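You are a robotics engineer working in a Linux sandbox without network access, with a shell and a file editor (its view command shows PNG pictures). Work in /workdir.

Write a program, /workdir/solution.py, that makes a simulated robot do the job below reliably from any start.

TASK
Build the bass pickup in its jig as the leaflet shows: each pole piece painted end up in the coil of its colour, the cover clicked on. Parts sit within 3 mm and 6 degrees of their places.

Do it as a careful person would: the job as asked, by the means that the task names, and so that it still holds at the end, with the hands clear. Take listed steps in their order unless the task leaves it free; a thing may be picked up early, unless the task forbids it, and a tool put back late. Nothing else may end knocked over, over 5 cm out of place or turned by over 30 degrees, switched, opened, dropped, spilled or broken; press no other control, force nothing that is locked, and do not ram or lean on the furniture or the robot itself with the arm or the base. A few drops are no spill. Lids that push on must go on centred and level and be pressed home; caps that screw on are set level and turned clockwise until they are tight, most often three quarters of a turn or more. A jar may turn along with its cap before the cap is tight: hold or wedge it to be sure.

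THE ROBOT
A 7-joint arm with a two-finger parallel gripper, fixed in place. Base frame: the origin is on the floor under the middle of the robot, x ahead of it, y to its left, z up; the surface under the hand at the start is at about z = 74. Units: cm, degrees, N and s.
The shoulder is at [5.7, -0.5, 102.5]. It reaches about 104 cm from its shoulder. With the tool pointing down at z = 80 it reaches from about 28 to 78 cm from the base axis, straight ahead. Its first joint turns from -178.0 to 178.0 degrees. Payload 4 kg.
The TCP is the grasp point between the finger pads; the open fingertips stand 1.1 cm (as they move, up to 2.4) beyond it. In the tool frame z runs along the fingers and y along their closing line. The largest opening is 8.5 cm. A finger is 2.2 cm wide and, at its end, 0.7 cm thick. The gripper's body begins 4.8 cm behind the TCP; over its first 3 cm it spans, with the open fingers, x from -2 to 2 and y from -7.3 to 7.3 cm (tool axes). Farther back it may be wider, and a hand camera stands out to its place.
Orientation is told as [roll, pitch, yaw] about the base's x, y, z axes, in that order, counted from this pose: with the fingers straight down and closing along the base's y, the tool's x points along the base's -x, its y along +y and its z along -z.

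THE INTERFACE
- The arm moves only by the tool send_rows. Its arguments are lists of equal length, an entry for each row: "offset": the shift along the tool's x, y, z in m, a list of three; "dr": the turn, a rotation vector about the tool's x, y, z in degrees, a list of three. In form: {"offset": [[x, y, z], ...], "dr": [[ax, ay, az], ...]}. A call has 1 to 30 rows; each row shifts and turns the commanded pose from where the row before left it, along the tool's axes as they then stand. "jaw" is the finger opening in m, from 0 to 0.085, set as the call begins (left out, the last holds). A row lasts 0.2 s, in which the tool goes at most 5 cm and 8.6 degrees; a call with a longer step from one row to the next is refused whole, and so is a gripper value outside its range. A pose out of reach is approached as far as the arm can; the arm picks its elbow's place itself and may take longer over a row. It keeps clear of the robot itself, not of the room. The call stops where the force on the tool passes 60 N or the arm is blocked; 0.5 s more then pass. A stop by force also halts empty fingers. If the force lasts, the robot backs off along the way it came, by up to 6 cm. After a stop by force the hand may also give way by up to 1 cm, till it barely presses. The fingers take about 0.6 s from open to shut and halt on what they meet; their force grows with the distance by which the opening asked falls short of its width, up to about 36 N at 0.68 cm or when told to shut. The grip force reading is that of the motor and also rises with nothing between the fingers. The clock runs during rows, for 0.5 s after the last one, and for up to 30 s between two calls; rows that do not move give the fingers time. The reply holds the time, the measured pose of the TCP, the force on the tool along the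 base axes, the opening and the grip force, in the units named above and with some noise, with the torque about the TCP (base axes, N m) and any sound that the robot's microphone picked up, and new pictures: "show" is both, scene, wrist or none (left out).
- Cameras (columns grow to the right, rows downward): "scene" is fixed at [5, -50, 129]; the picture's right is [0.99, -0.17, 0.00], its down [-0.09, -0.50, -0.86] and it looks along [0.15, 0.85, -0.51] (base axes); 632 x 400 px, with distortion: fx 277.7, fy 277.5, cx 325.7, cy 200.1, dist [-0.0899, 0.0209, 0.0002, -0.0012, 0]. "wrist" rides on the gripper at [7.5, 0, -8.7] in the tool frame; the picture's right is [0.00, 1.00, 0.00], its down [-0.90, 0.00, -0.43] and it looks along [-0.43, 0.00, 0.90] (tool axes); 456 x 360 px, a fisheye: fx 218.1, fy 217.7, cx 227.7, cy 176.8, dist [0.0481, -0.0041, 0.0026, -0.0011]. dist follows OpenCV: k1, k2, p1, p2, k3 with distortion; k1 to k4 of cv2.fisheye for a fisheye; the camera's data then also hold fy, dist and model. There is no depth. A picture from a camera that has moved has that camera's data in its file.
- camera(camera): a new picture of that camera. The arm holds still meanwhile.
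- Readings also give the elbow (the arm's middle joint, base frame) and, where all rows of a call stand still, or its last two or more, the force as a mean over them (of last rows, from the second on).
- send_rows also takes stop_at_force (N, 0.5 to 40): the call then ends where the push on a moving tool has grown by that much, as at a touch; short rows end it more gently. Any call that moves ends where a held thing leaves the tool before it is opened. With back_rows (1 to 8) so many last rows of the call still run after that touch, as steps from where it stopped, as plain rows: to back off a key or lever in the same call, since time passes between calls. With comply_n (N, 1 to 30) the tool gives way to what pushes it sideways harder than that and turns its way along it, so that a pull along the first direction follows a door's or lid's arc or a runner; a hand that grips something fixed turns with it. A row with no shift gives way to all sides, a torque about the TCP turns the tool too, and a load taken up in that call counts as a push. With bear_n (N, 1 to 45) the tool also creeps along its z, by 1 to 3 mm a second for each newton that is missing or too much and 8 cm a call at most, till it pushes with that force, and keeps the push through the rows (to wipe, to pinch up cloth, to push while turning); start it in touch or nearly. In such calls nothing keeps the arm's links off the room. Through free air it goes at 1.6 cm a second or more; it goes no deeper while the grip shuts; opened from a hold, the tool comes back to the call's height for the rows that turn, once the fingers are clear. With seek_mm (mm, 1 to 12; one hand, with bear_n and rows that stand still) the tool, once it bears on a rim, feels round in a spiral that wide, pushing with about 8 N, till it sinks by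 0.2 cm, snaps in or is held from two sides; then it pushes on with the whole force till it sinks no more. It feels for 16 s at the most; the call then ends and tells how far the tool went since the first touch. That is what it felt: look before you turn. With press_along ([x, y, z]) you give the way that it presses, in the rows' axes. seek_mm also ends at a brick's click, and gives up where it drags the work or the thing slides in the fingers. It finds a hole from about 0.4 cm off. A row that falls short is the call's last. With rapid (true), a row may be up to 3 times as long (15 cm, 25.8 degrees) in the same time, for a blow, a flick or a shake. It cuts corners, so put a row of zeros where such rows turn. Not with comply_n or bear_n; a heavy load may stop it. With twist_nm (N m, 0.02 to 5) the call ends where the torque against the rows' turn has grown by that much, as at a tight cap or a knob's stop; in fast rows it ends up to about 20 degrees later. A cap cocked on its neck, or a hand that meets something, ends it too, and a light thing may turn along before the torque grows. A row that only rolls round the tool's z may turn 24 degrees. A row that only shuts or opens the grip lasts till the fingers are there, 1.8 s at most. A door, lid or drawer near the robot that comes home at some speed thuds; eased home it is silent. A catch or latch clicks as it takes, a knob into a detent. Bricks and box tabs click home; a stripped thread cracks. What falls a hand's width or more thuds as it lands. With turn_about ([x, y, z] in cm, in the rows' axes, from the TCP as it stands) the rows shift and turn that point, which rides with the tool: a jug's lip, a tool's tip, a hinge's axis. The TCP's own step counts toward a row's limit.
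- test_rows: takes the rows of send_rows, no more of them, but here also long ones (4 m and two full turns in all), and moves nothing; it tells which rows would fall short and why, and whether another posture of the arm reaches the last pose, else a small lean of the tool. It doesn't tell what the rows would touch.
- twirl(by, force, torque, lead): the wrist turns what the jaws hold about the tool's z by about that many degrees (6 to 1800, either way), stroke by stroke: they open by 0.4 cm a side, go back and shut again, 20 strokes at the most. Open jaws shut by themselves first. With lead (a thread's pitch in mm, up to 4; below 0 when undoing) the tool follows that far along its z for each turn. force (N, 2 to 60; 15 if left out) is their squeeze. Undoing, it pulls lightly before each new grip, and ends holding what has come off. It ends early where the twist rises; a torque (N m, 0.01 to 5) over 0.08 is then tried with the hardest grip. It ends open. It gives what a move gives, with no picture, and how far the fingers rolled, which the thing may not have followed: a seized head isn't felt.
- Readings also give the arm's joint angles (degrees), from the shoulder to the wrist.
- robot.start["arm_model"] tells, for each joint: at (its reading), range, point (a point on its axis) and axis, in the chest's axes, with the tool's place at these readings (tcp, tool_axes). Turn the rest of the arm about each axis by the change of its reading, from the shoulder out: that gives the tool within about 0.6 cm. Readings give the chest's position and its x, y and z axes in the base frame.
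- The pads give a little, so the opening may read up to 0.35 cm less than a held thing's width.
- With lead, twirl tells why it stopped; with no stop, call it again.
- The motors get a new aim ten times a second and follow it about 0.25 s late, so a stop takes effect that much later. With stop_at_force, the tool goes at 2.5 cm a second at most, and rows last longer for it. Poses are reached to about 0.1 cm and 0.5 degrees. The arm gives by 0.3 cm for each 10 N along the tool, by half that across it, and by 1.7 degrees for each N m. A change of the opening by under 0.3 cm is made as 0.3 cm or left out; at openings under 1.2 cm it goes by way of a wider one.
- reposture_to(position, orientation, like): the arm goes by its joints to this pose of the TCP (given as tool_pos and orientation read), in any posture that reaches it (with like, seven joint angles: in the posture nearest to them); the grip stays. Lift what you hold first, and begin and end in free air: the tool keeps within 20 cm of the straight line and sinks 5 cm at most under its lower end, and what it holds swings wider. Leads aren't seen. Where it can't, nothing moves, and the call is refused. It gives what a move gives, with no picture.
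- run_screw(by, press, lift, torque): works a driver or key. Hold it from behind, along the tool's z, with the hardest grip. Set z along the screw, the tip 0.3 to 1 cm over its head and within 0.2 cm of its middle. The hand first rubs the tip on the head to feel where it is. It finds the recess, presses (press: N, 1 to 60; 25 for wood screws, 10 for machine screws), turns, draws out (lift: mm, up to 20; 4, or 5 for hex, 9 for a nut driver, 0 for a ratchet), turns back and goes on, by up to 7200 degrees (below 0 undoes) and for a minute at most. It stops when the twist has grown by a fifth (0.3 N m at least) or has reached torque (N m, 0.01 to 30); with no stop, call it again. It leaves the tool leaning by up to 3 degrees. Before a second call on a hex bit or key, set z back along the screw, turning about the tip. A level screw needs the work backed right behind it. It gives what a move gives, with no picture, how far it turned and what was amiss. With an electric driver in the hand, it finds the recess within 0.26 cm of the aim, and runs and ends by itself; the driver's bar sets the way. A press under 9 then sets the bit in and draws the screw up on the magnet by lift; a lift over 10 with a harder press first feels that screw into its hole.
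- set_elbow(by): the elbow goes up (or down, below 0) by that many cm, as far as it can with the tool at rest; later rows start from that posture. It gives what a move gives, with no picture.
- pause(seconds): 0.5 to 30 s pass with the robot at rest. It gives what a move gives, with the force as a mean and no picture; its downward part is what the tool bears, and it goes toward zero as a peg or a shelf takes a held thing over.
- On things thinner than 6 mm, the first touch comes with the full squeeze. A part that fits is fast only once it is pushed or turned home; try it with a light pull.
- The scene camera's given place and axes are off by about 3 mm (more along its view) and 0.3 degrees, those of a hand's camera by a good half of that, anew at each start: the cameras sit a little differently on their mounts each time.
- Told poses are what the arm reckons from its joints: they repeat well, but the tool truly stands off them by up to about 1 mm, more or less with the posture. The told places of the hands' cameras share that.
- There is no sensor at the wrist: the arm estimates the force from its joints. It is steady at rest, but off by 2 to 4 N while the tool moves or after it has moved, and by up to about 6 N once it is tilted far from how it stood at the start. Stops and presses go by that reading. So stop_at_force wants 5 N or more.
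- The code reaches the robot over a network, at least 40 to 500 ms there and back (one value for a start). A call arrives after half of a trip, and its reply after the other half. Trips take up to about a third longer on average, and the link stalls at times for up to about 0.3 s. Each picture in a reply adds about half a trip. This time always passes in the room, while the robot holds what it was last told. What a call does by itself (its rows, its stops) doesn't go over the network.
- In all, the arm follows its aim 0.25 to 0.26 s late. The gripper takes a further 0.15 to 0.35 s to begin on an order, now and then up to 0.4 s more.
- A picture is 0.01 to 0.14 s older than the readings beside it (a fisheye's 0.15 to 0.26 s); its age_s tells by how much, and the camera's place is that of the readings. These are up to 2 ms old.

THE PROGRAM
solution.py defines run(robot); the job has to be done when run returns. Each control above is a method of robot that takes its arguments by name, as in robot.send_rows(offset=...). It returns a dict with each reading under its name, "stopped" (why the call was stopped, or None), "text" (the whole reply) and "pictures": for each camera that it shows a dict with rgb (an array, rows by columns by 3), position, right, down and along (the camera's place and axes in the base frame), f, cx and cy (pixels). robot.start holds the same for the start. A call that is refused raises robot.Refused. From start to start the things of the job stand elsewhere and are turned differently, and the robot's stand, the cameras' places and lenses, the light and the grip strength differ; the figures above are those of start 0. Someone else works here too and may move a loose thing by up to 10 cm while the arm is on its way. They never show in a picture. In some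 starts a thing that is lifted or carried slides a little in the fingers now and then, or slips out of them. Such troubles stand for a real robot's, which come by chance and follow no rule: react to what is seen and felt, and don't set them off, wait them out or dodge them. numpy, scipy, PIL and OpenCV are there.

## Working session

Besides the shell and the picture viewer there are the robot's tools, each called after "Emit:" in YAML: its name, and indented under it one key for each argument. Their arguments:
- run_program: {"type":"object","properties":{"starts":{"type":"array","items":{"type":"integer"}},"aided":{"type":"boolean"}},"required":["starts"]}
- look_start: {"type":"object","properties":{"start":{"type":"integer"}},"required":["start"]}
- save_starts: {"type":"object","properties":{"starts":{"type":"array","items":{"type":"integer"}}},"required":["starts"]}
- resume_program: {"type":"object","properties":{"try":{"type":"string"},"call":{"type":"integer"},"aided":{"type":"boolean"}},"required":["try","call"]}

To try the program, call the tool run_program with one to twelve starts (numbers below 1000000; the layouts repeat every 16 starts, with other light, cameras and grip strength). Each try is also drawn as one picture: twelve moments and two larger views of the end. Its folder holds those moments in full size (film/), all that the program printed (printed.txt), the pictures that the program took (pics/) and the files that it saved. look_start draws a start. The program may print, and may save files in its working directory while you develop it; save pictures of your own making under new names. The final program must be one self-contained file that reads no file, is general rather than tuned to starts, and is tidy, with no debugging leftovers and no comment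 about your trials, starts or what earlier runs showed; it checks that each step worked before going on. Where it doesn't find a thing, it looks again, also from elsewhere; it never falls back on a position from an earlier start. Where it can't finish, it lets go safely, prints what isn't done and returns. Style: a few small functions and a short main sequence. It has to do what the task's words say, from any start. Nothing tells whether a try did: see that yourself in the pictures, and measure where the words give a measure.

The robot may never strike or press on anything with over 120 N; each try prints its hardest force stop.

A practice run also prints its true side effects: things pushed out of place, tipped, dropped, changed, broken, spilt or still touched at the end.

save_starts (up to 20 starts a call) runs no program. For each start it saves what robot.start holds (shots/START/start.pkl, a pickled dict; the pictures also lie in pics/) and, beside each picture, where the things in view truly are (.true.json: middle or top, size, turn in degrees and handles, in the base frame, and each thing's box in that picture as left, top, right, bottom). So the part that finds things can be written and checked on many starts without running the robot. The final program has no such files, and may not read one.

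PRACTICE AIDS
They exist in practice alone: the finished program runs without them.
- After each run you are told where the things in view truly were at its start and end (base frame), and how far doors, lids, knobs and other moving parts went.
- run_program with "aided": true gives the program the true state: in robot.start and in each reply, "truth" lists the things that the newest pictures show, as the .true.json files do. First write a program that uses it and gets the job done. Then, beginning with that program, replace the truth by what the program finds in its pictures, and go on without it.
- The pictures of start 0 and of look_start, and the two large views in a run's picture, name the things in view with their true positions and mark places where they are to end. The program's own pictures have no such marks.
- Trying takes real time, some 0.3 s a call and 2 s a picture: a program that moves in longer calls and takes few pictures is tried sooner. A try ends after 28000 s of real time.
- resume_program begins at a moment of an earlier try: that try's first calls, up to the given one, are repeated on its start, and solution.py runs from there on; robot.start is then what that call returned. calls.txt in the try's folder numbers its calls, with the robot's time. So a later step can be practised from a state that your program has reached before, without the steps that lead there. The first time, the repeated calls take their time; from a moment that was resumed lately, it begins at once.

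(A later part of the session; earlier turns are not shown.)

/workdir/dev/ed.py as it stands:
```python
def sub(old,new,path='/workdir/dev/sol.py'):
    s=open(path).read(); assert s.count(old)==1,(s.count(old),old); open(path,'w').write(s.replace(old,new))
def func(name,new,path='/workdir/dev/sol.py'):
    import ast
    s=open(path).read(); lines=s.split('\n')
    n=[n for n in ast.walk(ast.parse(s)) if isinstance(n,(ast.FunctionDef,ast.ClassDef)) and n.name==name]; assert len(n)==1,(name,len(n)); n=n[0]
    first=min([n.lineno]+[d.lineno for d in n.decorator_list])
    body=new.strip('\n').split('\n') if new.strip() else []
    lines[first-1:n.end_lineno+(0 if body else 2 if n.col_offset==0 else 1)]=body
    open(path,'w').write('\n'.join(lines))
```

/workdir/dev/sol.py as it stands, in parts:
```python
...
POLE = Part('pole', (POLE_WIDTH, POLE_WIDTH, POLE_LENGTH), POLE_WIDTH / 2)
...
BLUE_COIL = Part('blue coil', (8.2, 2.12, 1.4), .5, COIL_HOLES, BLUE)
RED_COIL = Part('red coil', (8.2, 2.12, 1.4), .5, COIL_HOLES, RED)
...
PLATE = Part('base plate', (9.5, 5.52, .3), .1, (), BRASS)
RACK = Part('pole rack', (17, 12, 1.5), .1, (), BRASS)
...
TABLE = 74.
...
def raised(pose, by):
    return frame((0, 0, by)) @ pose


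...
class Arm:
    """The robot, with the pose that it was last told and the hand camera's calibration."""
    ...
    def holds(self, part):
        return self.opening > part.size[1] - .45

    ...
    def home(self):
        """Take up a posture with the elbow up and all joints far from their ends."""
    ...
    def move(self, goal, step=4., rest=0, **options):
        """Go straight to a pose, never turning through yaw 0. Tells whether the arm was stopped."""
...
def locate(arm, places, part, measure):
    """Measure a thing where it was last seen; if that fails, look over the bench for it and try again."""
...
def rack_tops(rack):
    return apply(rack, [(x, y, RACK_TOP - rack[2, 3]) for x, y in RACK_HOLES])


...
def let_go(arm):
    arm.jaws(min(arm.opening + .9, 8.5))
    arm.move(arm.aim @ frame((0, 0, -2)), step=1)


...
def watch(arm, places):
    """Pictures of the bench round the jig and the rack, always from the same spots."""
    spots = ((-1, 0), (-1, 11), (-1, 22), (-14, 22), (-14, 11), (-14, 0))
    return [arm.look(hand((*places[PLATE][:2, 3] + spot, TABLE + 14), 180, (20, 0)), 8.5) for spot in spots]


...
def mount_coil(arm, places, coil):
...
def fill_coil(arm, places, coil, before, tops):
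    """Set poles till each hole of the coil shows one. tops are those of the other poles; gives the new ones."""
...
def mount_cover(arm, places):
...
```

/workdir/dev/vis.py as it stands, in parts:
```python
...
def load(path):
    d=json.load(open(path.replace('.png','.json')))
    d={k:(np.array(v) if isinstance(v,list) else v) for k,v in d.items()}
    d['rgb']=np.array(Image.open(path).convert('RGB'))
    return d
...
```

```bash
cd /workdir/dev; python3 judge.py 032; python3 brief.py 032_start133 20 100
```

```text
032_start129 OK 11 t=435 calls 216 slips [] snap [(211, 21.4)] seeks 0 miss 0 ins- 0 oor 0 []
032_start130 OK 11 t=431 calls 221 slips [] snap [(216, 23.6)] seeks 0 miss 0 ins- 0 oor 0 []
032_start131 OK 11 t=424 calls 213 slips [] snap [(208, 15.2)] seeks 1 miss 0 ins- 0 oor 0 []
032_start132 OK 11 t=457 calls 219 slips [] snap [(215, 13.2)] seeks 6 miss 0 ins- 0 oor 0 []
032_start133 OK 11 t=627 calls 265 slips [(53, 'mount_coi', 2.07)] snap [(261, 11.7)] seeks 2 miss 1 ins- 0 oor 0 []
032_start134 OK 11 t=483 calls 227 slips [] snap [(222, 14.6)] seeks 0 miss 0 ins- 0 oor 0 []
032_start135 OK 11 t=432 calls 206 slips [] snap [(202, 15.1)] seeks 1 miss 0 ins- 0 oor 0 []
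032_start136 OK 11 t=426 calls 216 slips [] snap [(211, 16.8)] seeks 4 miss 0 ins- 1 oor 0 []
032_start137 OK 11 t=444 calls 208 slips [] snap [(204, 17.7)] seeks 0 miss 0 ins- 0 oor 0 []
032_start138 OK 11 t=506 calls 229 slips [] snap [(225, 11.8)] seeks 1 miss 0 ins- 0 oor 0 []
032_start139 OK 11 t=465 calls 208 slips [] snap [(204, 14.6)] seeks 2 miss 0 ins- 0 oor 0 []
032_start140 OK 11 t=607 calls 301 slips [(155, 'fill_coil', 0.97)] snap [(296, 18.6)] seeks 2 miss 0 ins- 0 oor 0 []
20 look<view<measure_loose 55.97 -16.35 82.45 w 8.52   | measure_coil blue coil -> None [blue coil [71.7, -19.7, 75.5] -87 t0]
27 look<view<measure_loose 62.71 -20.0 83.35 w 8.52   | measure_coil blue coil -> (71.71 -19.73 76.22 yaw 93.5 tilt 0.5) ; best_grip  -> 7.48 (71.70 -19.72 78.04 yaw -86.5 tilt 0.1) 3.32
31 close_on<pick_loose<moun 71.7 -19.68 80.45 w 3.33   | close_on  -> False ; pick_loose blue coil -> None
35 look<view<measure_loose 62.83 -19.99 83.29 w 8.52   | measure_coil blue coil -> (71.70 -19.71 76.22 yaw 93.5 tilt 0.7) ; best_grip  -> 11.26 (71.75 -20.71 78.03 yaw -86.5 tilt 0.2) 3.32 ; best_grip  -> 72.57 (73.75 -22.94 77.42 yaw -82.0 tilt 33.8) 3.32 ; best_grip  -> 132.77 (77.48 -21.73 77.91 yaw -86.5 tilt 7.9) 3.32 ; best_grip  -> 87.12 (73.13 -17.96 77.91 yaw -86.5 tilt 7.9) 3.32 ; best_grip  -> 87.53 (75.27 -15.51 77.73 yaw -86.5 tilt 15.9) 3.32 ; best_grip  -> 2.09 (71.65 -16.21 78.03 yaw -86.5 tilt 0.7) 2.82 ; best_grip  -> -1.86 (71.72 -13.71 78.04 yaw -86.5 tilt 0.7) 2.82 ; best_grip  -> -3.86 (69.95 -17.94 78.04 yaw -86.5 tilt 0.7) 3.32 ; best_grip  -> -1.86 (67.47 -15.46 78.04 yaw -86.5 tilt 0.7) 2.82 ; best_grip  -> -3.86 (69.22 -19.71 78.04 yaw -86.5 tilt 0.7) 3.32 ; best_grip  -> 25.26 (65.84 -21.70 78.04 yaw -86.5 tilt 0.7) 3.32 ; best_grip  -> -3.86 (69.95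 -21.47 78.04 yaw -86.5 tilt 0.7) 3.32 ; best_grip  -> -3.86 (67.47 -23.95 78.04 yaw -86.5 tilt 0.7) 3.32 ; best_grip  -> -0.86 (71.78 -23.20 78.04 yaw -86.5 tilt 0.7) 3.32 ; best_grip  -> -3.86 (71.72 -25.71 78.04 yaw -86.5 tilt 0.7) 3.32 ; best_grip  -> 7.14 (73.59 -23.26 78.03 yaw -86.4 tilt 5.2) 3.32 ; best_grip  -> 8.88 (75.60 -23.97 77.91 yaw -86.5 tilt 7.9) 3.32 ; best_grip  -> 3.73 (71.07 -19.68 78.62 yaw 3.6 tilt 5.0) 0
38 drag<pick_loose<mount_co 71.04 -19.74 78.61 w 0.0 row 21: the force on the tool   | 
40 drag<pick_loose<mount_co 68.57 -19.78 80.15 w 0.0   | drag blue coil -> None ; pick_loose blue coil -> None [blue coil [69.7, -19.7, 75.5] -87 t0]
45 look<view<measure_loose 60.6 -19.88 82.94 w 8.52   | measure_coil blue coil -> (69.72 -19.68 76.15 yaw 93.4 tilt 1.1) ; best_grip  -> -3.86 (69.76 -19.68 77.97 yaw -86.6 tilt 1.1) 3.32
50 jaws<close_on<pick_loose 69.75 -19.78 77.94 w 2.07   | close_on  -> True ; pick_loose blue coil -> (-0.04 -0.00 1.70 yaw 180.0 tilt 0.1)
53 look<carry_in<mount_coil 69.98 -18.7 83.12 w 0.0 row 1: the held thing left the  |  [blue coil [69.7, -19.7, 78.0] -87 t0]
55 jaws<let_go<carry_in 69.98 -18.68 83.12 w 0.99   | 
59 look<view<measure_loose 60.77 -19.76 83.21 w 8.52   | measure_coil blue coil -> (69.77 -19.59 76.10 yaw 93.3 tilt 1.2) ; best_grip  -> -3.86 (69.81 -19.58 77.92 yaw -86.7 tilt 1.2) 3.32 ; best_grip  -> 24.61 (71.83 -17.61 77.79 yaw -86.7 tilt 7.4) 2.82 ; best_grip  -> 93.06 (75.27 -22.24 77.56 yaw -84.8 tilt 21.3) 3.32 ; best_grip  -> 1.14 (71.52 -16.82 77.92 yaw -86.7 tilt 1.2) 2.82 ; best_grip  -> 100.24 (73.36 -15.38 77.63 yaw -86.7 tilt 15.4) 3.32 ; best_grip  -> -3.86 (69.81 -17.08 77.92 yaw -86.7 tilt 1.2) 3.32 ; best_grip  -> -3.86 (69.81 -13.58 77.92 yaw -86.7 tilt 1.2) 3.32 ; best_grip  -> -3.86 (68.04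 -17.81 77.92 yaw -86.7 tilt 1.2) 3.32 ; best_grip  -> 63.99 (66.25 -15.30 77.60 yaw -86.7 tilt 17.7) 3.32 ; best_grip  -> -3.86 (67.31 -19.58 77.92 yaw -86.7 tilt 1.2) 3.32 ; best_grip  -> -1.55 (63.81 -19.58 77.92 yaw -86.7 tilt 1.2) 3.32 ; best_grip  -> -3.86 (68.04 -21.35 77.92 yaw -86.7 tilt 1.2) 3.32 ; best_grip  -> -3.86 (65.57 -23.83 77.92 yaw -86.7 tilt 1.2) 3.32 ; best_grip  -> -3.86 (69.81 -22.08 77.92 yaw -86.7 tilt 1.2) 3.32 ; best_grip  -> -3.86 (69.81 -25.58 77.92 yaw -86.7 tilt 1.2) 3.32 ; best_grip  -> 2.14 (71.69 -23.35 77.93 yaw -86.7 tilt 1.2) 3.32 ; best_grip  -> 2.28 (74.01 -23.62 77.90 yaw -86.6 tilt 5.2) 3.32 ; best_grip  -> 0.06 (69.77 -19.59 78.51 yaw 3.3 tilt 0.0) 0
62 drag<pick_loose<mount_co 69.85 -19.66 78.56 w 0.0 row 20: the force on the tool   | 
64 drag<pick_loose<mount_co 67.26 -19.62 80.18 w 0.0   | drag blue coil -> None ; pick_loose blue coil -> None [blue coil [67.8, -19.6, 75.5] -87 t0]
69 look<view<measure_loose 58.45 -19.77 82.93 w 8.49   | measure_coil blue coil -> (67.62 -19.64 76.17 yaw 93.0 tilt 0.8) ; best_grip  -> -3.85 (67.65 -19.63 77.99 yaw -87.0 tilt 0.8) 3.32
74 jaws<close_on<pick_loose 67.65 -19.75 78.02 w 2.07   | close_on  -> True ; pick_loose blue coil -> (-0.05 -0.00 1.79 yaw -180.0 tilt 0.1)
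80 insert<carry_in<mount_co 72.15 2.91 80.2 w 2.07   | insert  -> True [blue coil [72.1, 3.1, 77.7] -90 t1]
81 jaws<let_go<carry_in 72.16 2.92 80.21 w 3.03   | 
84 look<view<inspect 72.16 8.38 83.77 w 8.52   | inspect blue coil -> True
87 look<view<measure_loose 54.46 -16.3 83.23 w 8.52   | measure_coil red coil -> (63.50 -16.54 76.19 yaw 86.2 tilt 0.8) ; best_grip  -> -3.74 (63.52 -16.53 78.06 yaw -93.8 tilt 0.8) 3.32
91 jaws<close_on<pick_loose 63.48 -16.64 78.15 w 2.13   | close_on  -> True ; pick_loose red coil -> (-0.08 -0.00 1.89 yaw -180.0 tilt 0.2)
97 insert<carry_in<mount_co 70.07 2.84 80.96 w 2.13   | insert  -> True [red coil [69.8, 3.0, 78.3] -90 t5]
98 jaws<let_go<carry_in 70.07 2.83 80.96 w 3.03   |  [red coil [69.8, 2.9, 77.6] -90 t0]
```

View /workdir/runs/032_start133/film.png

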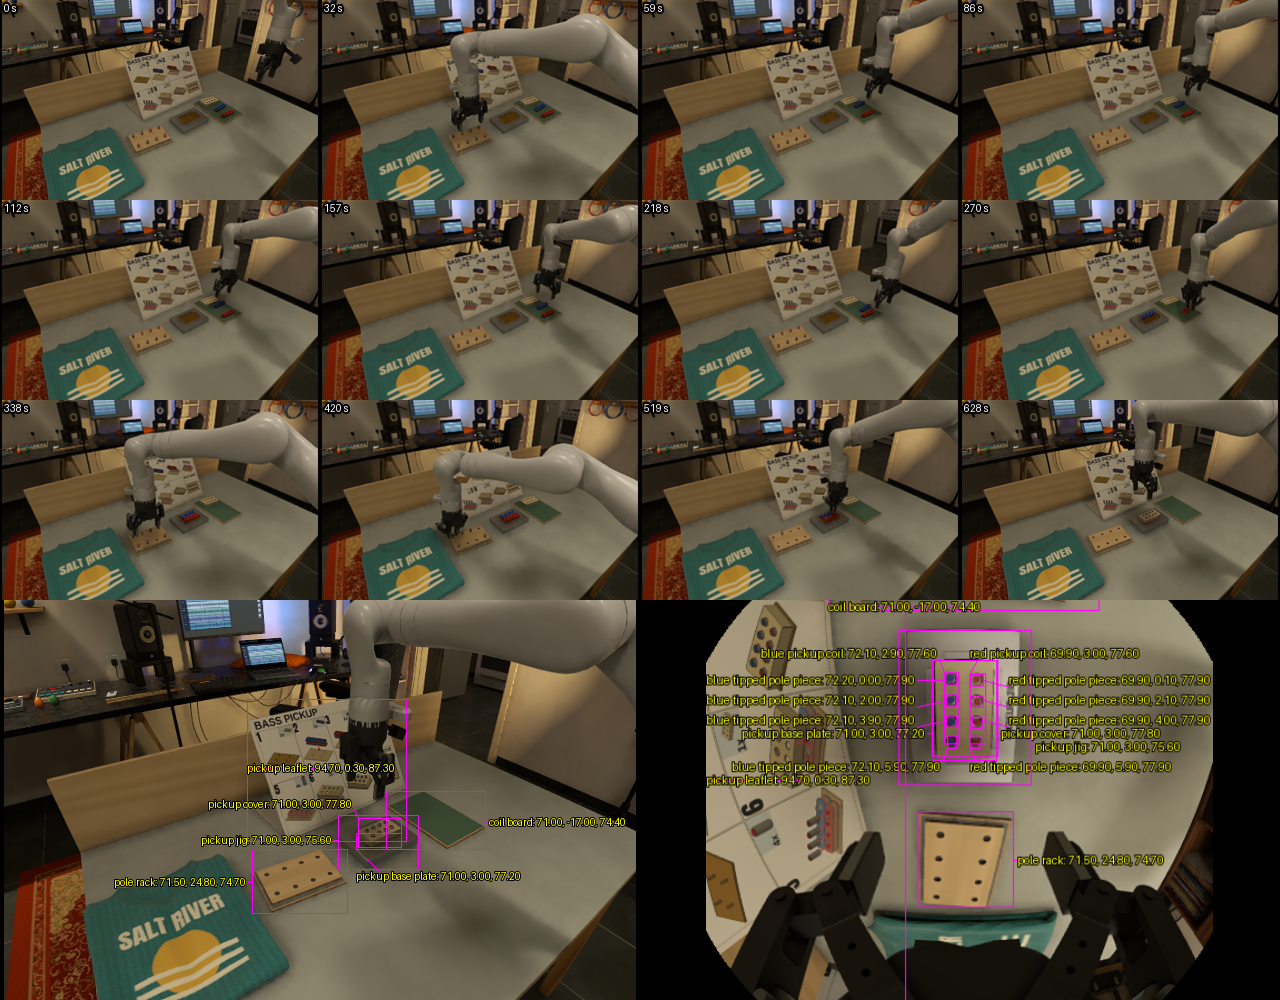

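```bash
cd /workdir/dev; grep -n -E "^(1[5-9]|2[0-9]|3[0-2]) " ../runs/032_start133/trace.txt | cut -c1-260; sed -n '/^16 /,/^22 /p' ../runs/032_start133/trace.txt | cut -c1-200 | head -60; python3 - <<'E'
import pickle,glob,numpy as np
# widths of accepted grips
import collections
W=collections.defaultdict(list)
for d in sorted(glob.glob('/workdir/runs/0[23]*_start*')):
    try: L=pickle.load(open(d+'/log.pkl','rb'))
    except: continue
    for i,r in enumerate(L):
        if r.get('tag','').startswith('jaws<close_on<pick_loose') and r['finger_force']>10:
            W[d.split('/')[-1][:3]].append(r['width'])
for k,v in W.items(): print(k,sorted(v))
E
```

```text
65:15 look<view<measure_loose P [63.06, -17.85, 87.02] [-0.1, -0.1, -180.0] F [2.1, 0.6, -2.1] w 8.52 t 59.0
85:16 look<view<measure_loose  [63.9, -16.95, 83.26] [-0.1, -0.2, -180.0] F [2.1, 0.9, -1.6] w 8.52 t 62.3
86:17 look<view<measure_loose P [63.9, -16.98, 82.45] [-0.1, -0.1, 180.0] F [0.9, 0.4, -0.9] w 8.52 t 63.7
87:18 look<view<measure_loose  [63.9, -16.96, 83.34] [0.0, -0.1, 180.0] F [0.4, -0.1, -3.0] w 8.52 t 65.0
88:19 look<view<measure_loose  [55.94, -16.35, 83.35] [0.0, 0.0, 180.0] F [2.8, -0.5, -2.8] w 8.52 t 66.4
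89:20 look<view<measure_loose P [55.97, -16.35, 82.45] [-0.1, -0.1, 180.0] F [2.8, 0.2, -0.3] w 8.52 t 67.8
103:21 look<overview<locate  [55.96, -16.35, 83.33] [-0.1, -0.1, -180.0] F [2.8, 0.8, -2.6] w 8.52 t 72.4
104:22 look<overview<locate P [56.97, 0.09, 94.0] [0.2, 20.1, 179.9] F [0.3, 0.3, -2.7] w 8.52 t 74.7
105:23 look<overview<locate P [56.99, 25.05, 93.95] [0.0, 20.1, 179.9] F [0.0, -0.4, -2.0] w 8.52 t 77.5
106:24 look<overview<locate P [57.02, -25.04, 93.99] [0.0, 20.0, 179.9] F [3.1, 0.9, -2.2] w 8.52 t 81.5
119:25 look<view<measure_loose P [65.19, -19.54, 87.0] [0.3, 0.2, -180.0] F [1.5, -0.1, -1.0] w 8.52 t 86.0
139:26 look<view<measure_loose P [70.72, -19.51, 83.31] [0.0, -0.2, -180.0] F [-0.3, -1.4, -1.0] w 8.52 t 89.5
140:27 look<view<measure_loose P [62.71, -20.0, 83.35] [0.0, -0.1, -180.0] F [0.5, 1.7, -1.3] w 8.52 t 91.4
155:28 look<pick_loose<mount_coil  [71.79, -19.72, 83.26] [0.1, 0.1, 93.7] F [-0.2, 1.3, -2.0] w 8.52 t 97.6
156:29 look<pick_loose<mount_coil P [71.8, -19.67, 80.56] [-0.1, 0.1, 93.7] F [1.8, 1.8, -0.5] w 3.33 t 99.6
161:30 close_on<pick_loose<mount_coil  [71.93, -19.73, 78.6] [-0.9, -0.2, 93.8] F [0.7, 2.2, 6.9] w 3.33 t 102.7
162:31 close_on<pick_loose<mount_coil  [71.7, -19.68, 80.45] [-0.2, -0.1, 93.8] F [1.5, -0.7, 0.0] w 3.33 t 103.8
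165:32 look<view<measure_loose  [71.76, -19.77, 83.32] [-0.3, -0.1, 93.8] F [1.6, -1.3, -0.5] w 3.33 t 105.1
16 look<view<measure_loose  [63.9, -16.95, 83.26] [-0.1, -0.2, -180.0] F [2.1, 0.9, -1.6] w 8.52 t 62.3
17 look<view<measure_loose P [63.9, -16.98, 82.45] [-0.1, -0.1, 180.0] F [0.9, 0.4, -0.9] w 8.52 t 63.7
18 look<view<measure_loose  [63.9, -16.96, 83.34] [0.0, -0.1, 180.0] F [0.4, -0.1, -3.0] w 8.52 t 65.0
19 look<view<measure_loose  [55.94, -16.35, 83.35] [0.0, 0.0, 180.0] F [2.8, -0.5, -2.8] w 8.52 t 66.4
20 look<view<measure_loose P [55.97, -16.35, 82.45] [-0.1, -0.1, 180.0] F [2.8, 0.2, -0.3] w 8.52 t 67.8
    fit fallen coil -> (65.07 -16.73 76.15 yaw 86.3 tilt 0.5) 0.55
    fit fallen coil -> (64.66 -16.78 75.64 yaw 79.2 tilt 6.8) 0.26
    fit fallen coil -> (65.07 -16.60 76.14 yaw 86.3 tilt 0.4) 0.52
    fit fallen coil -> (65.04 -16.69 76.58 yaw 85.6 tilt 8.8) 0.33
    fit fallen coil -> (63.02 -15.47 71.80 yaw 88.3 tilt 7.0) 0.26
    fit fallen coil -> (65.58 -17.26 78.33 yaw 86.3 tilt 0.5) 0.24
    fit fallen coil -> (65.86 -17.50 79.03 yaw 84.2 tilt 4.3) 0.23
    fit fallen coil -> (66.02 -17.55 79.40 yaw 86.1 tilt 0.0) 0.24
    fit fallen coil -> (66.30 -17.57 80.09 yaw 84.5 tilt 3.7) 0.21
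    fit fallen coil -> (65.07 -16.73 76.15 yaw 86.3 tilt 0.5) 0.53
    fit fallen coil -> (64.95 -18.60 76.17 yaw 86.3 tilt 1.0) 0.42
    fit fallen coil -> (65.19 -14.90 76.13 yaw 86.3 tilt 0.4) 0.45
    measure_coil blue coil -> None
21 look<overview<locate  [55.96, -16.35, 83.33] [-0.1, -0.1, -180.0] F [2.8, 0.8, -2.6] w 8.52 t 72.4
22 look<overview<locate P [56.97, 0.09, 94.0] [0.2, 20.1, 179.9] F [0.3, 0.3, -2.7] w 8.52 t 74.7
020 [2.07, 2.07, 2.08, 2.08, 2.08, 2.08, 2.08, 2.08, 2.08, 2.09, 2.09, 2.09, 2.09, 2.09, 2.11, 2.11, 2.11, 2.11, 2.11, 2.13, 2.13, 2.13, 2.13, 2.13, 2.13, 5.07, 5.07, 5.08, 5.08, 5.08, 5.08, 5.08, 5.12, 5.12, 5.12, 5.17, 5.17]
021 [2.06, 2.06, 2.07, 2.08, 2.08, 2.08, 2.08, 2.09, 2.09, 2.09, 2.09, 2.09, 2.11, 2.11, 2.12, 2.12, 2.12, 5.08, 5.08, 5.08, 5.08, 5.09, 5.09, 5.11, 5.12, 5.12]
022 [2.08, 2.08, 2.08, 2.09, 2.09, 2.11, 2.11, 2.11, 2.11, 2.13, 2.13, 5.08, 5.11, 5.12, 5.16]
023 [2.07, 2.07, 2.07, 2.08, 2.08, 2.08, 2.08, 2.08, 2.08, 2.08, 2.09, 2.09, 2.09, 2.09, 2.09, 2.09, 2.11, 2.11, 2.11, 2.12, 2.12, 2.12, 2.12, 2.12, 2.12, 2.12, 2.12, 2.12, 2.13, 2.13, 2.13, 2.13, 2.13, 2.13, 5.07, 5.07, 5.08, 5.08, 5.08, 5.08, 5.08, 5.08, 5.08, 5.08, 5.08, 5.08, 5.11, 5.11, 5.12, 5.16]
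025 [0.0, 0.0, 1.41, 1.68, 2.07, 2.07, 2.07, 2.07, 2.07, 2.07, 2.07, 2.07, 2.08, 2.08, 2.08, 2.08, 2.08, 2.08, 2.08, 2.08, 2.08, 2.08, 2.08, 2.08, 2.09, 2.09, 2.09, 2.09, 2.09, 2.09, 2.09, 2.11, 2.11, 2.11, 2.11, 2.11, 2.11, 2.11, 2.12, 2.12, 2.12, 2.12, 2.12, 2.12, 2.12, 2.12, 2.12, 2.13, 2.13, 2.13, 2.15, 2.15, 5.07, 5.07, 5.07, 5.07, 5.08, 5.08, 5.08, 5.08, 5.08, 5.09, 5.09, 5.09, 5.09, 5.09, 5.09, 5.09, 5.11, 5.11, 5.11, 5.12, 5.12, 5.13, 5.15]
031 [1.41, 2.08, 2.11, 5.09]
032 [2.07, 2.07, 2.07, 2.07, 2.07, 2.07, 2.08, 2.08, 2.08, 2.08, 2.08, 2.08, 2.08, 2.08, 2.11, 2.11, 2.11, 2.11, 2.11, 2.12, 2.12, 2.12, 2.13, 2.13, 2.13, 5.07, 5.07, 5.08, 5.08, 5.08, 5.08, 5.09, 5.11, 5.12, 5.12, 5.13, 5.13]
```

```bash
cd /workdir/dev; cp sol.py sol_v4.py; python3 - <<'E'
from ed import *
func('run', '''def build(arm):
    places = {}
    arm.home()
    locate(arm, places, RACK, measure_rack)
    locate(arm, places, PLATE, measure_plate)
    for coil in (BLUE_COIL, RED_COIL):
        mount_coil(arm, places, coil)
    before = watch(arm, places)
    tops = list(rack_tops(places[RACK]))
    for coil in (BLUE_COIL, RED_COIL):
        tops += fill_coil(arm, places, coil, before, tops)
    mount_cover(arm, places)


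def run(robot):
    arm = Arm(robot)
    try:
        build(arm)
    except (Unfinished, robot.Refused) as trouble:
        print(f'Not finished: {trouble}. The steps from there on are not done.')
        if arm.holds(POLE) and arm.reply['finger_force'] > 10:
            arm.move(raised(arm.aim, TABLE - arm.aim[2, 3]), step=.2, stop_at_force=5)
            let_go(arm)
    arm.move(raised(arm.aim, 8))
''')
E
tail -32 sol.py; cd ..; ./mk "skip=1"
```

```text
        if held is not None and carry_in(arm, places, COVER, held, 1.4):
            if not (press_cover(arm, places) or press_cover(arm, places)):
                print('The cover was pressed home, but no click was heard.')
            if inspect(arm, places, COVER) or 'snap' in arm.heard:
                return
    raise Unfinished('the cover is not on')


def build(arm):
    places = {}
    arm.home()
    locate(arm, places, RACK, measure_rack)
    locate(arm, places, PLATE, measure_plate)
    for coil in (BLUE_COIL, RED_COIL):
        mount_coil(arm, places, coil)
    before = watch(arm, places)
    tops = list(rack_tops(places[RACK]))
    for coil in (BLUE_COIL, RED_COIL):
        tops += fill_coil(arm, places, coil, before, tops)
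    mount_cover(arm, places)


def run(robot):
    arm = Arm(robot)
    try:
        build(arm)
    except (Unfinished, robot.Refused) as trouble:
        print(f'Not finished: {trouble}. The steps from there on are not done.')
        if arm.holds(POLE) and arm.reply['finger_force'] > 10:
            arm.move(raised(arm.aim, TABLE - arm.aim[2, 3]), step=.2, stop_at_force=5)
            let_go(arm)
    arm.move(raised(arm.aim, 8))
```

Emit:
resume_program:
  try: "023_start115"
  call: 28
  aided: true

```text
start 115: the program ran to its end; ended at 326 s after 127 calls; force stops 0; side effects: none; picture: runs/033_start115/film.png
truly, at the start (base frame, cm): red pickup coil middle [57.2, -8.8, 75.5], turned 115.0 degrees; blue pickup coil middle [66.5, -11.3, 75.5], turned -63.0 degrees; pickup cover middle [75.1, -7.4, 75.6], turned 72.0 degrees; pole rack middle [66.3, 29.9, 74.7], turned -94.0 degrees
truly, at the end (base frame, cm): red pickup coil middle [64.8, 8.1, 77.6], turned 90.0 degrees; red tipped pole piece middle [63.7, 36.1, 75.8], turned -94.0 degrees; red tipped pole piece middle [63.0, 24.1, 75.8], turned -94.0 degrees; red tipped pole piece middle [69.5, 31.7, 75.8], turned -94.0 degrees; red tipped pole piece middle [69.2, 27.7, 75.8], turned -94.0 degrees; blue pickup coil middle [67.1, 8.0, 77.6], turned -90.0 degrees; blue tipped pole piece middle [63.5, 32.1, 75.8], turned -94.0 degrees; blue tipped pole piece middle [63.2, 28.1, 75.8], turned -94.0 degrees; blue tipped pole piece middle [69.7, 35.7, 75.8], turned -94.0 degrees; blue tipped pole piece middle [69.0, 23.7, 75.8], turned -94.0 degrees; pickup cover middle [66.0, 8.0, 77.8], turned 90.0 degrees; pickup base plate middle [66.0, 8.0, 77.2], turned -90.0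 degrees; pickup jig middle [66.0, 8.0, 75.6], turned -90.0 degrees; pole rack middle [66.3, 29.9, 74.7], turned -94.0 degrees; pickup leaflet middle [90.6, 10.3, 87.3], turned -88.0 degrees; coil board middle [65.9, -12.2, 74.4], turned -90.0 degrees
seeks 1 sounds [(124, 'snap')] [] cpu 29
```

Emit:
resume_program:
  try: "023_start117"
  call: 63
  aided: true

```text
start 117: the program ran to its end; ended at 446 s after 118 calls; force stops 0; side effects: none; picture: runs/034_start117/film.png
truly, at the start (base frame, cm): red pickup coil middle [63.5, -16.5, 75.5], turned -94.0 degrees; blue pickup coil middle [69.5, -17.5, 75.5], turned -86.0 degrees; pickup cover middle [77.0, -17.0, 75.6], turned -95.0 degrees; pole rack middle [71.5, 24.8, 74.7], turned -96.0 degrees
truly, at the end (base frame, cm): red pickup coil middle [69.9, 3.1, 77.6], turned -90.0 degrees; red tipped pole piece middle [69.1, 31.1, 75.8], turned -96.0 degrees; red tipped pole piece middle [67.9, 19.1, 75.8], turned -96.0 degrees; red tipped pole piece middle [74.7, 26.5, 75.8], turned -96.0 degrees; red tipped pole piece middle [74.3, 22.5, 75.8], turned -96.0 degrees; blue pickup coil middle [72.2, 3.1, 77.6], turned -90.0 degrees; blue tipped pole piece middle [68.7, 27.1, 75.8], turned -96.0 degrees; blue tipped pole piece middle [68.3, 23.1, 75.8], turned -96.0 degrees; blue tipped pole piece middle [75.1, 30.5, 75.8], turned -96.0 degrees; blue tipped pole piece middle [73.9, 18.5, 75.8], turned -96.0 degrees; pickup cover middle [71.1, 3.0, 77.8], turned -90.0 degrees; pickup base plate middle [71.1, 3.0, 77.2], turned -90.0 degrees; pickup jig middle [71.0, 3.0, 75.6], turned -90.0 degrees; pole rack middle [71.5, 24.8, 74.7], turned -96.0 degrees; pickup leaflet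 middle [94.7, 0.3, 87.3], turned -87.0 degrees; coil board middle [71.1, -17.5, 74.4], turned -89.0 degrees
seeks 1 sounds [(115, 'snap')] [] cpu 34
```

Emit:
resume_program:
  try: "023_start97"
  call: 46
  aided: true

```text
start 97: the program ran to its end; ended at 377 s after 113 calls; force stops 0; side effects: none; picture: runs/035_start97/film.png
truly, at the start (base frame, cm): red pickup coil middle [60.1, -13.3, 75.1], turned 174.0 degrees; red tipped pole piece middle [63.8, 25.7, 75.8], turned -95.0 degrees; blue pickup coil middle [58.5, -21.3, 75.5], turned 35.0 degrees; blue tipped pole piece middle [63.5, 21.7, 75.8], turned -95.0 degrees; blue tipped pole piece middle [69.8, 25.1, 75.8], turned -95.0 degrees; pickup cover middle [73.4, -17.7, 75.6], turned -30.0 degrees
truly, at the end (base frame, cm): red pickup coil middle [64.9, -2.0, 77.6], turned 90.0 degrees; red tipped pole piece middle [63.8, 25.7, 75.8], turned -95.0 degrees; red tipped pole piece middle [62.7, 13.7, 75.8], turned -95.0 degrees; red tipped pole piece middle [69.4, 21.1, 75.8], turned -95.0 degrees; red tipped pole piece middle [69.1, 17.2, 75.8], turned -95.0 degrees; blue pickup coil middle [67.2, -1.9, 77.6], turned -90.0 degrees; blue tipped pole piece middle [63.5, 21.7, 75.8], turned -95.0 degrees; blue tipped pole piece middle [63.1, 17.7, 75.8], turned -95.0 degrees; blue tipped pole piece middle [69.8, 25.1, 75.8], turned -95.0 degrees; blue tipped pole piece middle [68.7, 13.2, 75.8], turned -95.0 degrees; pickup cover middle [66.0, -2.0, 77.8], turned -90.0 degrees; pickup base plate middle [66.0, -2.0, 77.2], turned -90.0 degrees; pickup jig middle [66.0, -2.0, 75.6], turned -90.0 degrees; pole rack middle [66.3, 19.4, 74.7], turned -95.0 degrees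; pickup leaflet middle [91.2, -4.1, 87.3], turned -93.0 degrees; coil board middle [66.0, -22.0, 74.4], turned -90.0 degrees
seeks 0 sounds [(110, 'snap')] [(21, 'drag', 'the force on the tool change'), (34, 'drag', 'the force on the tool change')] cpu 66
```

Emit:
resume_program:
  try: "023_start113"
  call: 85
  aided: true

```text
start 113: the program ran to its end; ended at 467 s after 115 calls; force stops 0; side effects: none; picture: runs/036_start113/film.png
truly, at the start (base frame, cm): red pickup coil middle [60.1, -13.3, 75.1], turned 174.0 degrees; red tipped pole piece middle [63.8, 25.7, 75.8], turned -95.0 degrees; red tipped pole piece middle [62.7, 13.7, 75.8], turned -95.0 degrees; red tipped pole piece middle [69.4, 21.1, 75.8], turned -95.0 degrees; red tipped pole piece middle [69.1, 17.2, 75.8], turned -95.0 degrees; blue pickup coil middle [58.5, -21.3, 75.5], turned 35.0 degrees; blue tipped pole piece middle [63.5, 21.7, 75.8], turned -95.0 degrees; blue tipped pole piece middle [63.1, 17.7, 75.8], turned -95.0 degrees; blue tipped pole piece middle [69.8, 25.1, 75.8], turned -95.0 degrees; blue tipped pole piece middle [68.7, 13.2, 75.8], turned -95.0 degrees; pickup cover middle [73.4, -17.7, 75.6], turned -30.0 degrees; pickup base plate middle [66.0, -2.0, 77.2], turned -90.0 degrees; pickup jig middle [66.0, -2.0, 75.6], turned -90.0 degrees; coil board middle [66.0, -22.0, 74.4], turned -90.0 degrees; pole rack middle [66.3, 19.4, 74.7], turned -95.0 degrees; pickup leaflet middle [91.2, -4.1, 87.3], turned -93.0 degrees
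truly, at the end (base frame, cm): red pickup coil middle [64.9, -2.0, 77.6], turned 90.0 degrees; red tipped pole piece middle [63.8, 25.7, 75.8], turned -95.0 degrees; red tipped pole piece middle [62.7, 13.7, 75.8], turned -95.0 degrees; red tipped pole piece middle [69.4, 21.1, 75.8], turned -95.0 degrees; red tipped pole piece middle [69.1, 17.2, 75.8], turned -95.0 degrees; blue pickup coil middle [67.2, -2.0, 77.6], turned -90.0 degrees; blue tipped pole piece middle [63.5, 21.7, 75.8], turned -95.0 degrees; blue tipped pole piece middle [63.1, 17.7, 75.8], turned -95.0 degrees; blue tipped pole piece middle [69.8, 25.1, 75.8], turned -95.0 degrees; blue tipped pole piece middle [68.7, 13.2, 75.8], turned -95.0 degrees; pickup cover middle [66.0, -2.0, 77.8], turned -90.0 degrees; pickup base plate middle [66.0, -2.0, 77.2], turned -90.0 degrees; pickup jig middle [66.0, -2.0, 75.6], turned -90.0 degrees; pole rack middle [66.3, 19.4, 74.7], turned -95.0 degrees; pickup leaflet middle [91.2, -4.1, 87.3], turned -93.0 degrees; coil board middle [66.0, -22.0, 74.4], turned -90.0 degrees
seeks 0 sounds [(111, 'snap')] [(21, 'drag', 'the force on the tool change'), (34, 'drag', 'the force on the tool change'), (112, 'press_cover', 'the held thing left the tool')] cpu 59
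```

```bash
cd /workdir; ./mk "pole=.3" "pole=3"; cat runs/033_start115/printed.txt | head
```

```text
seeks 1 sounds [(124, 'snap')] [] cpu 29
```

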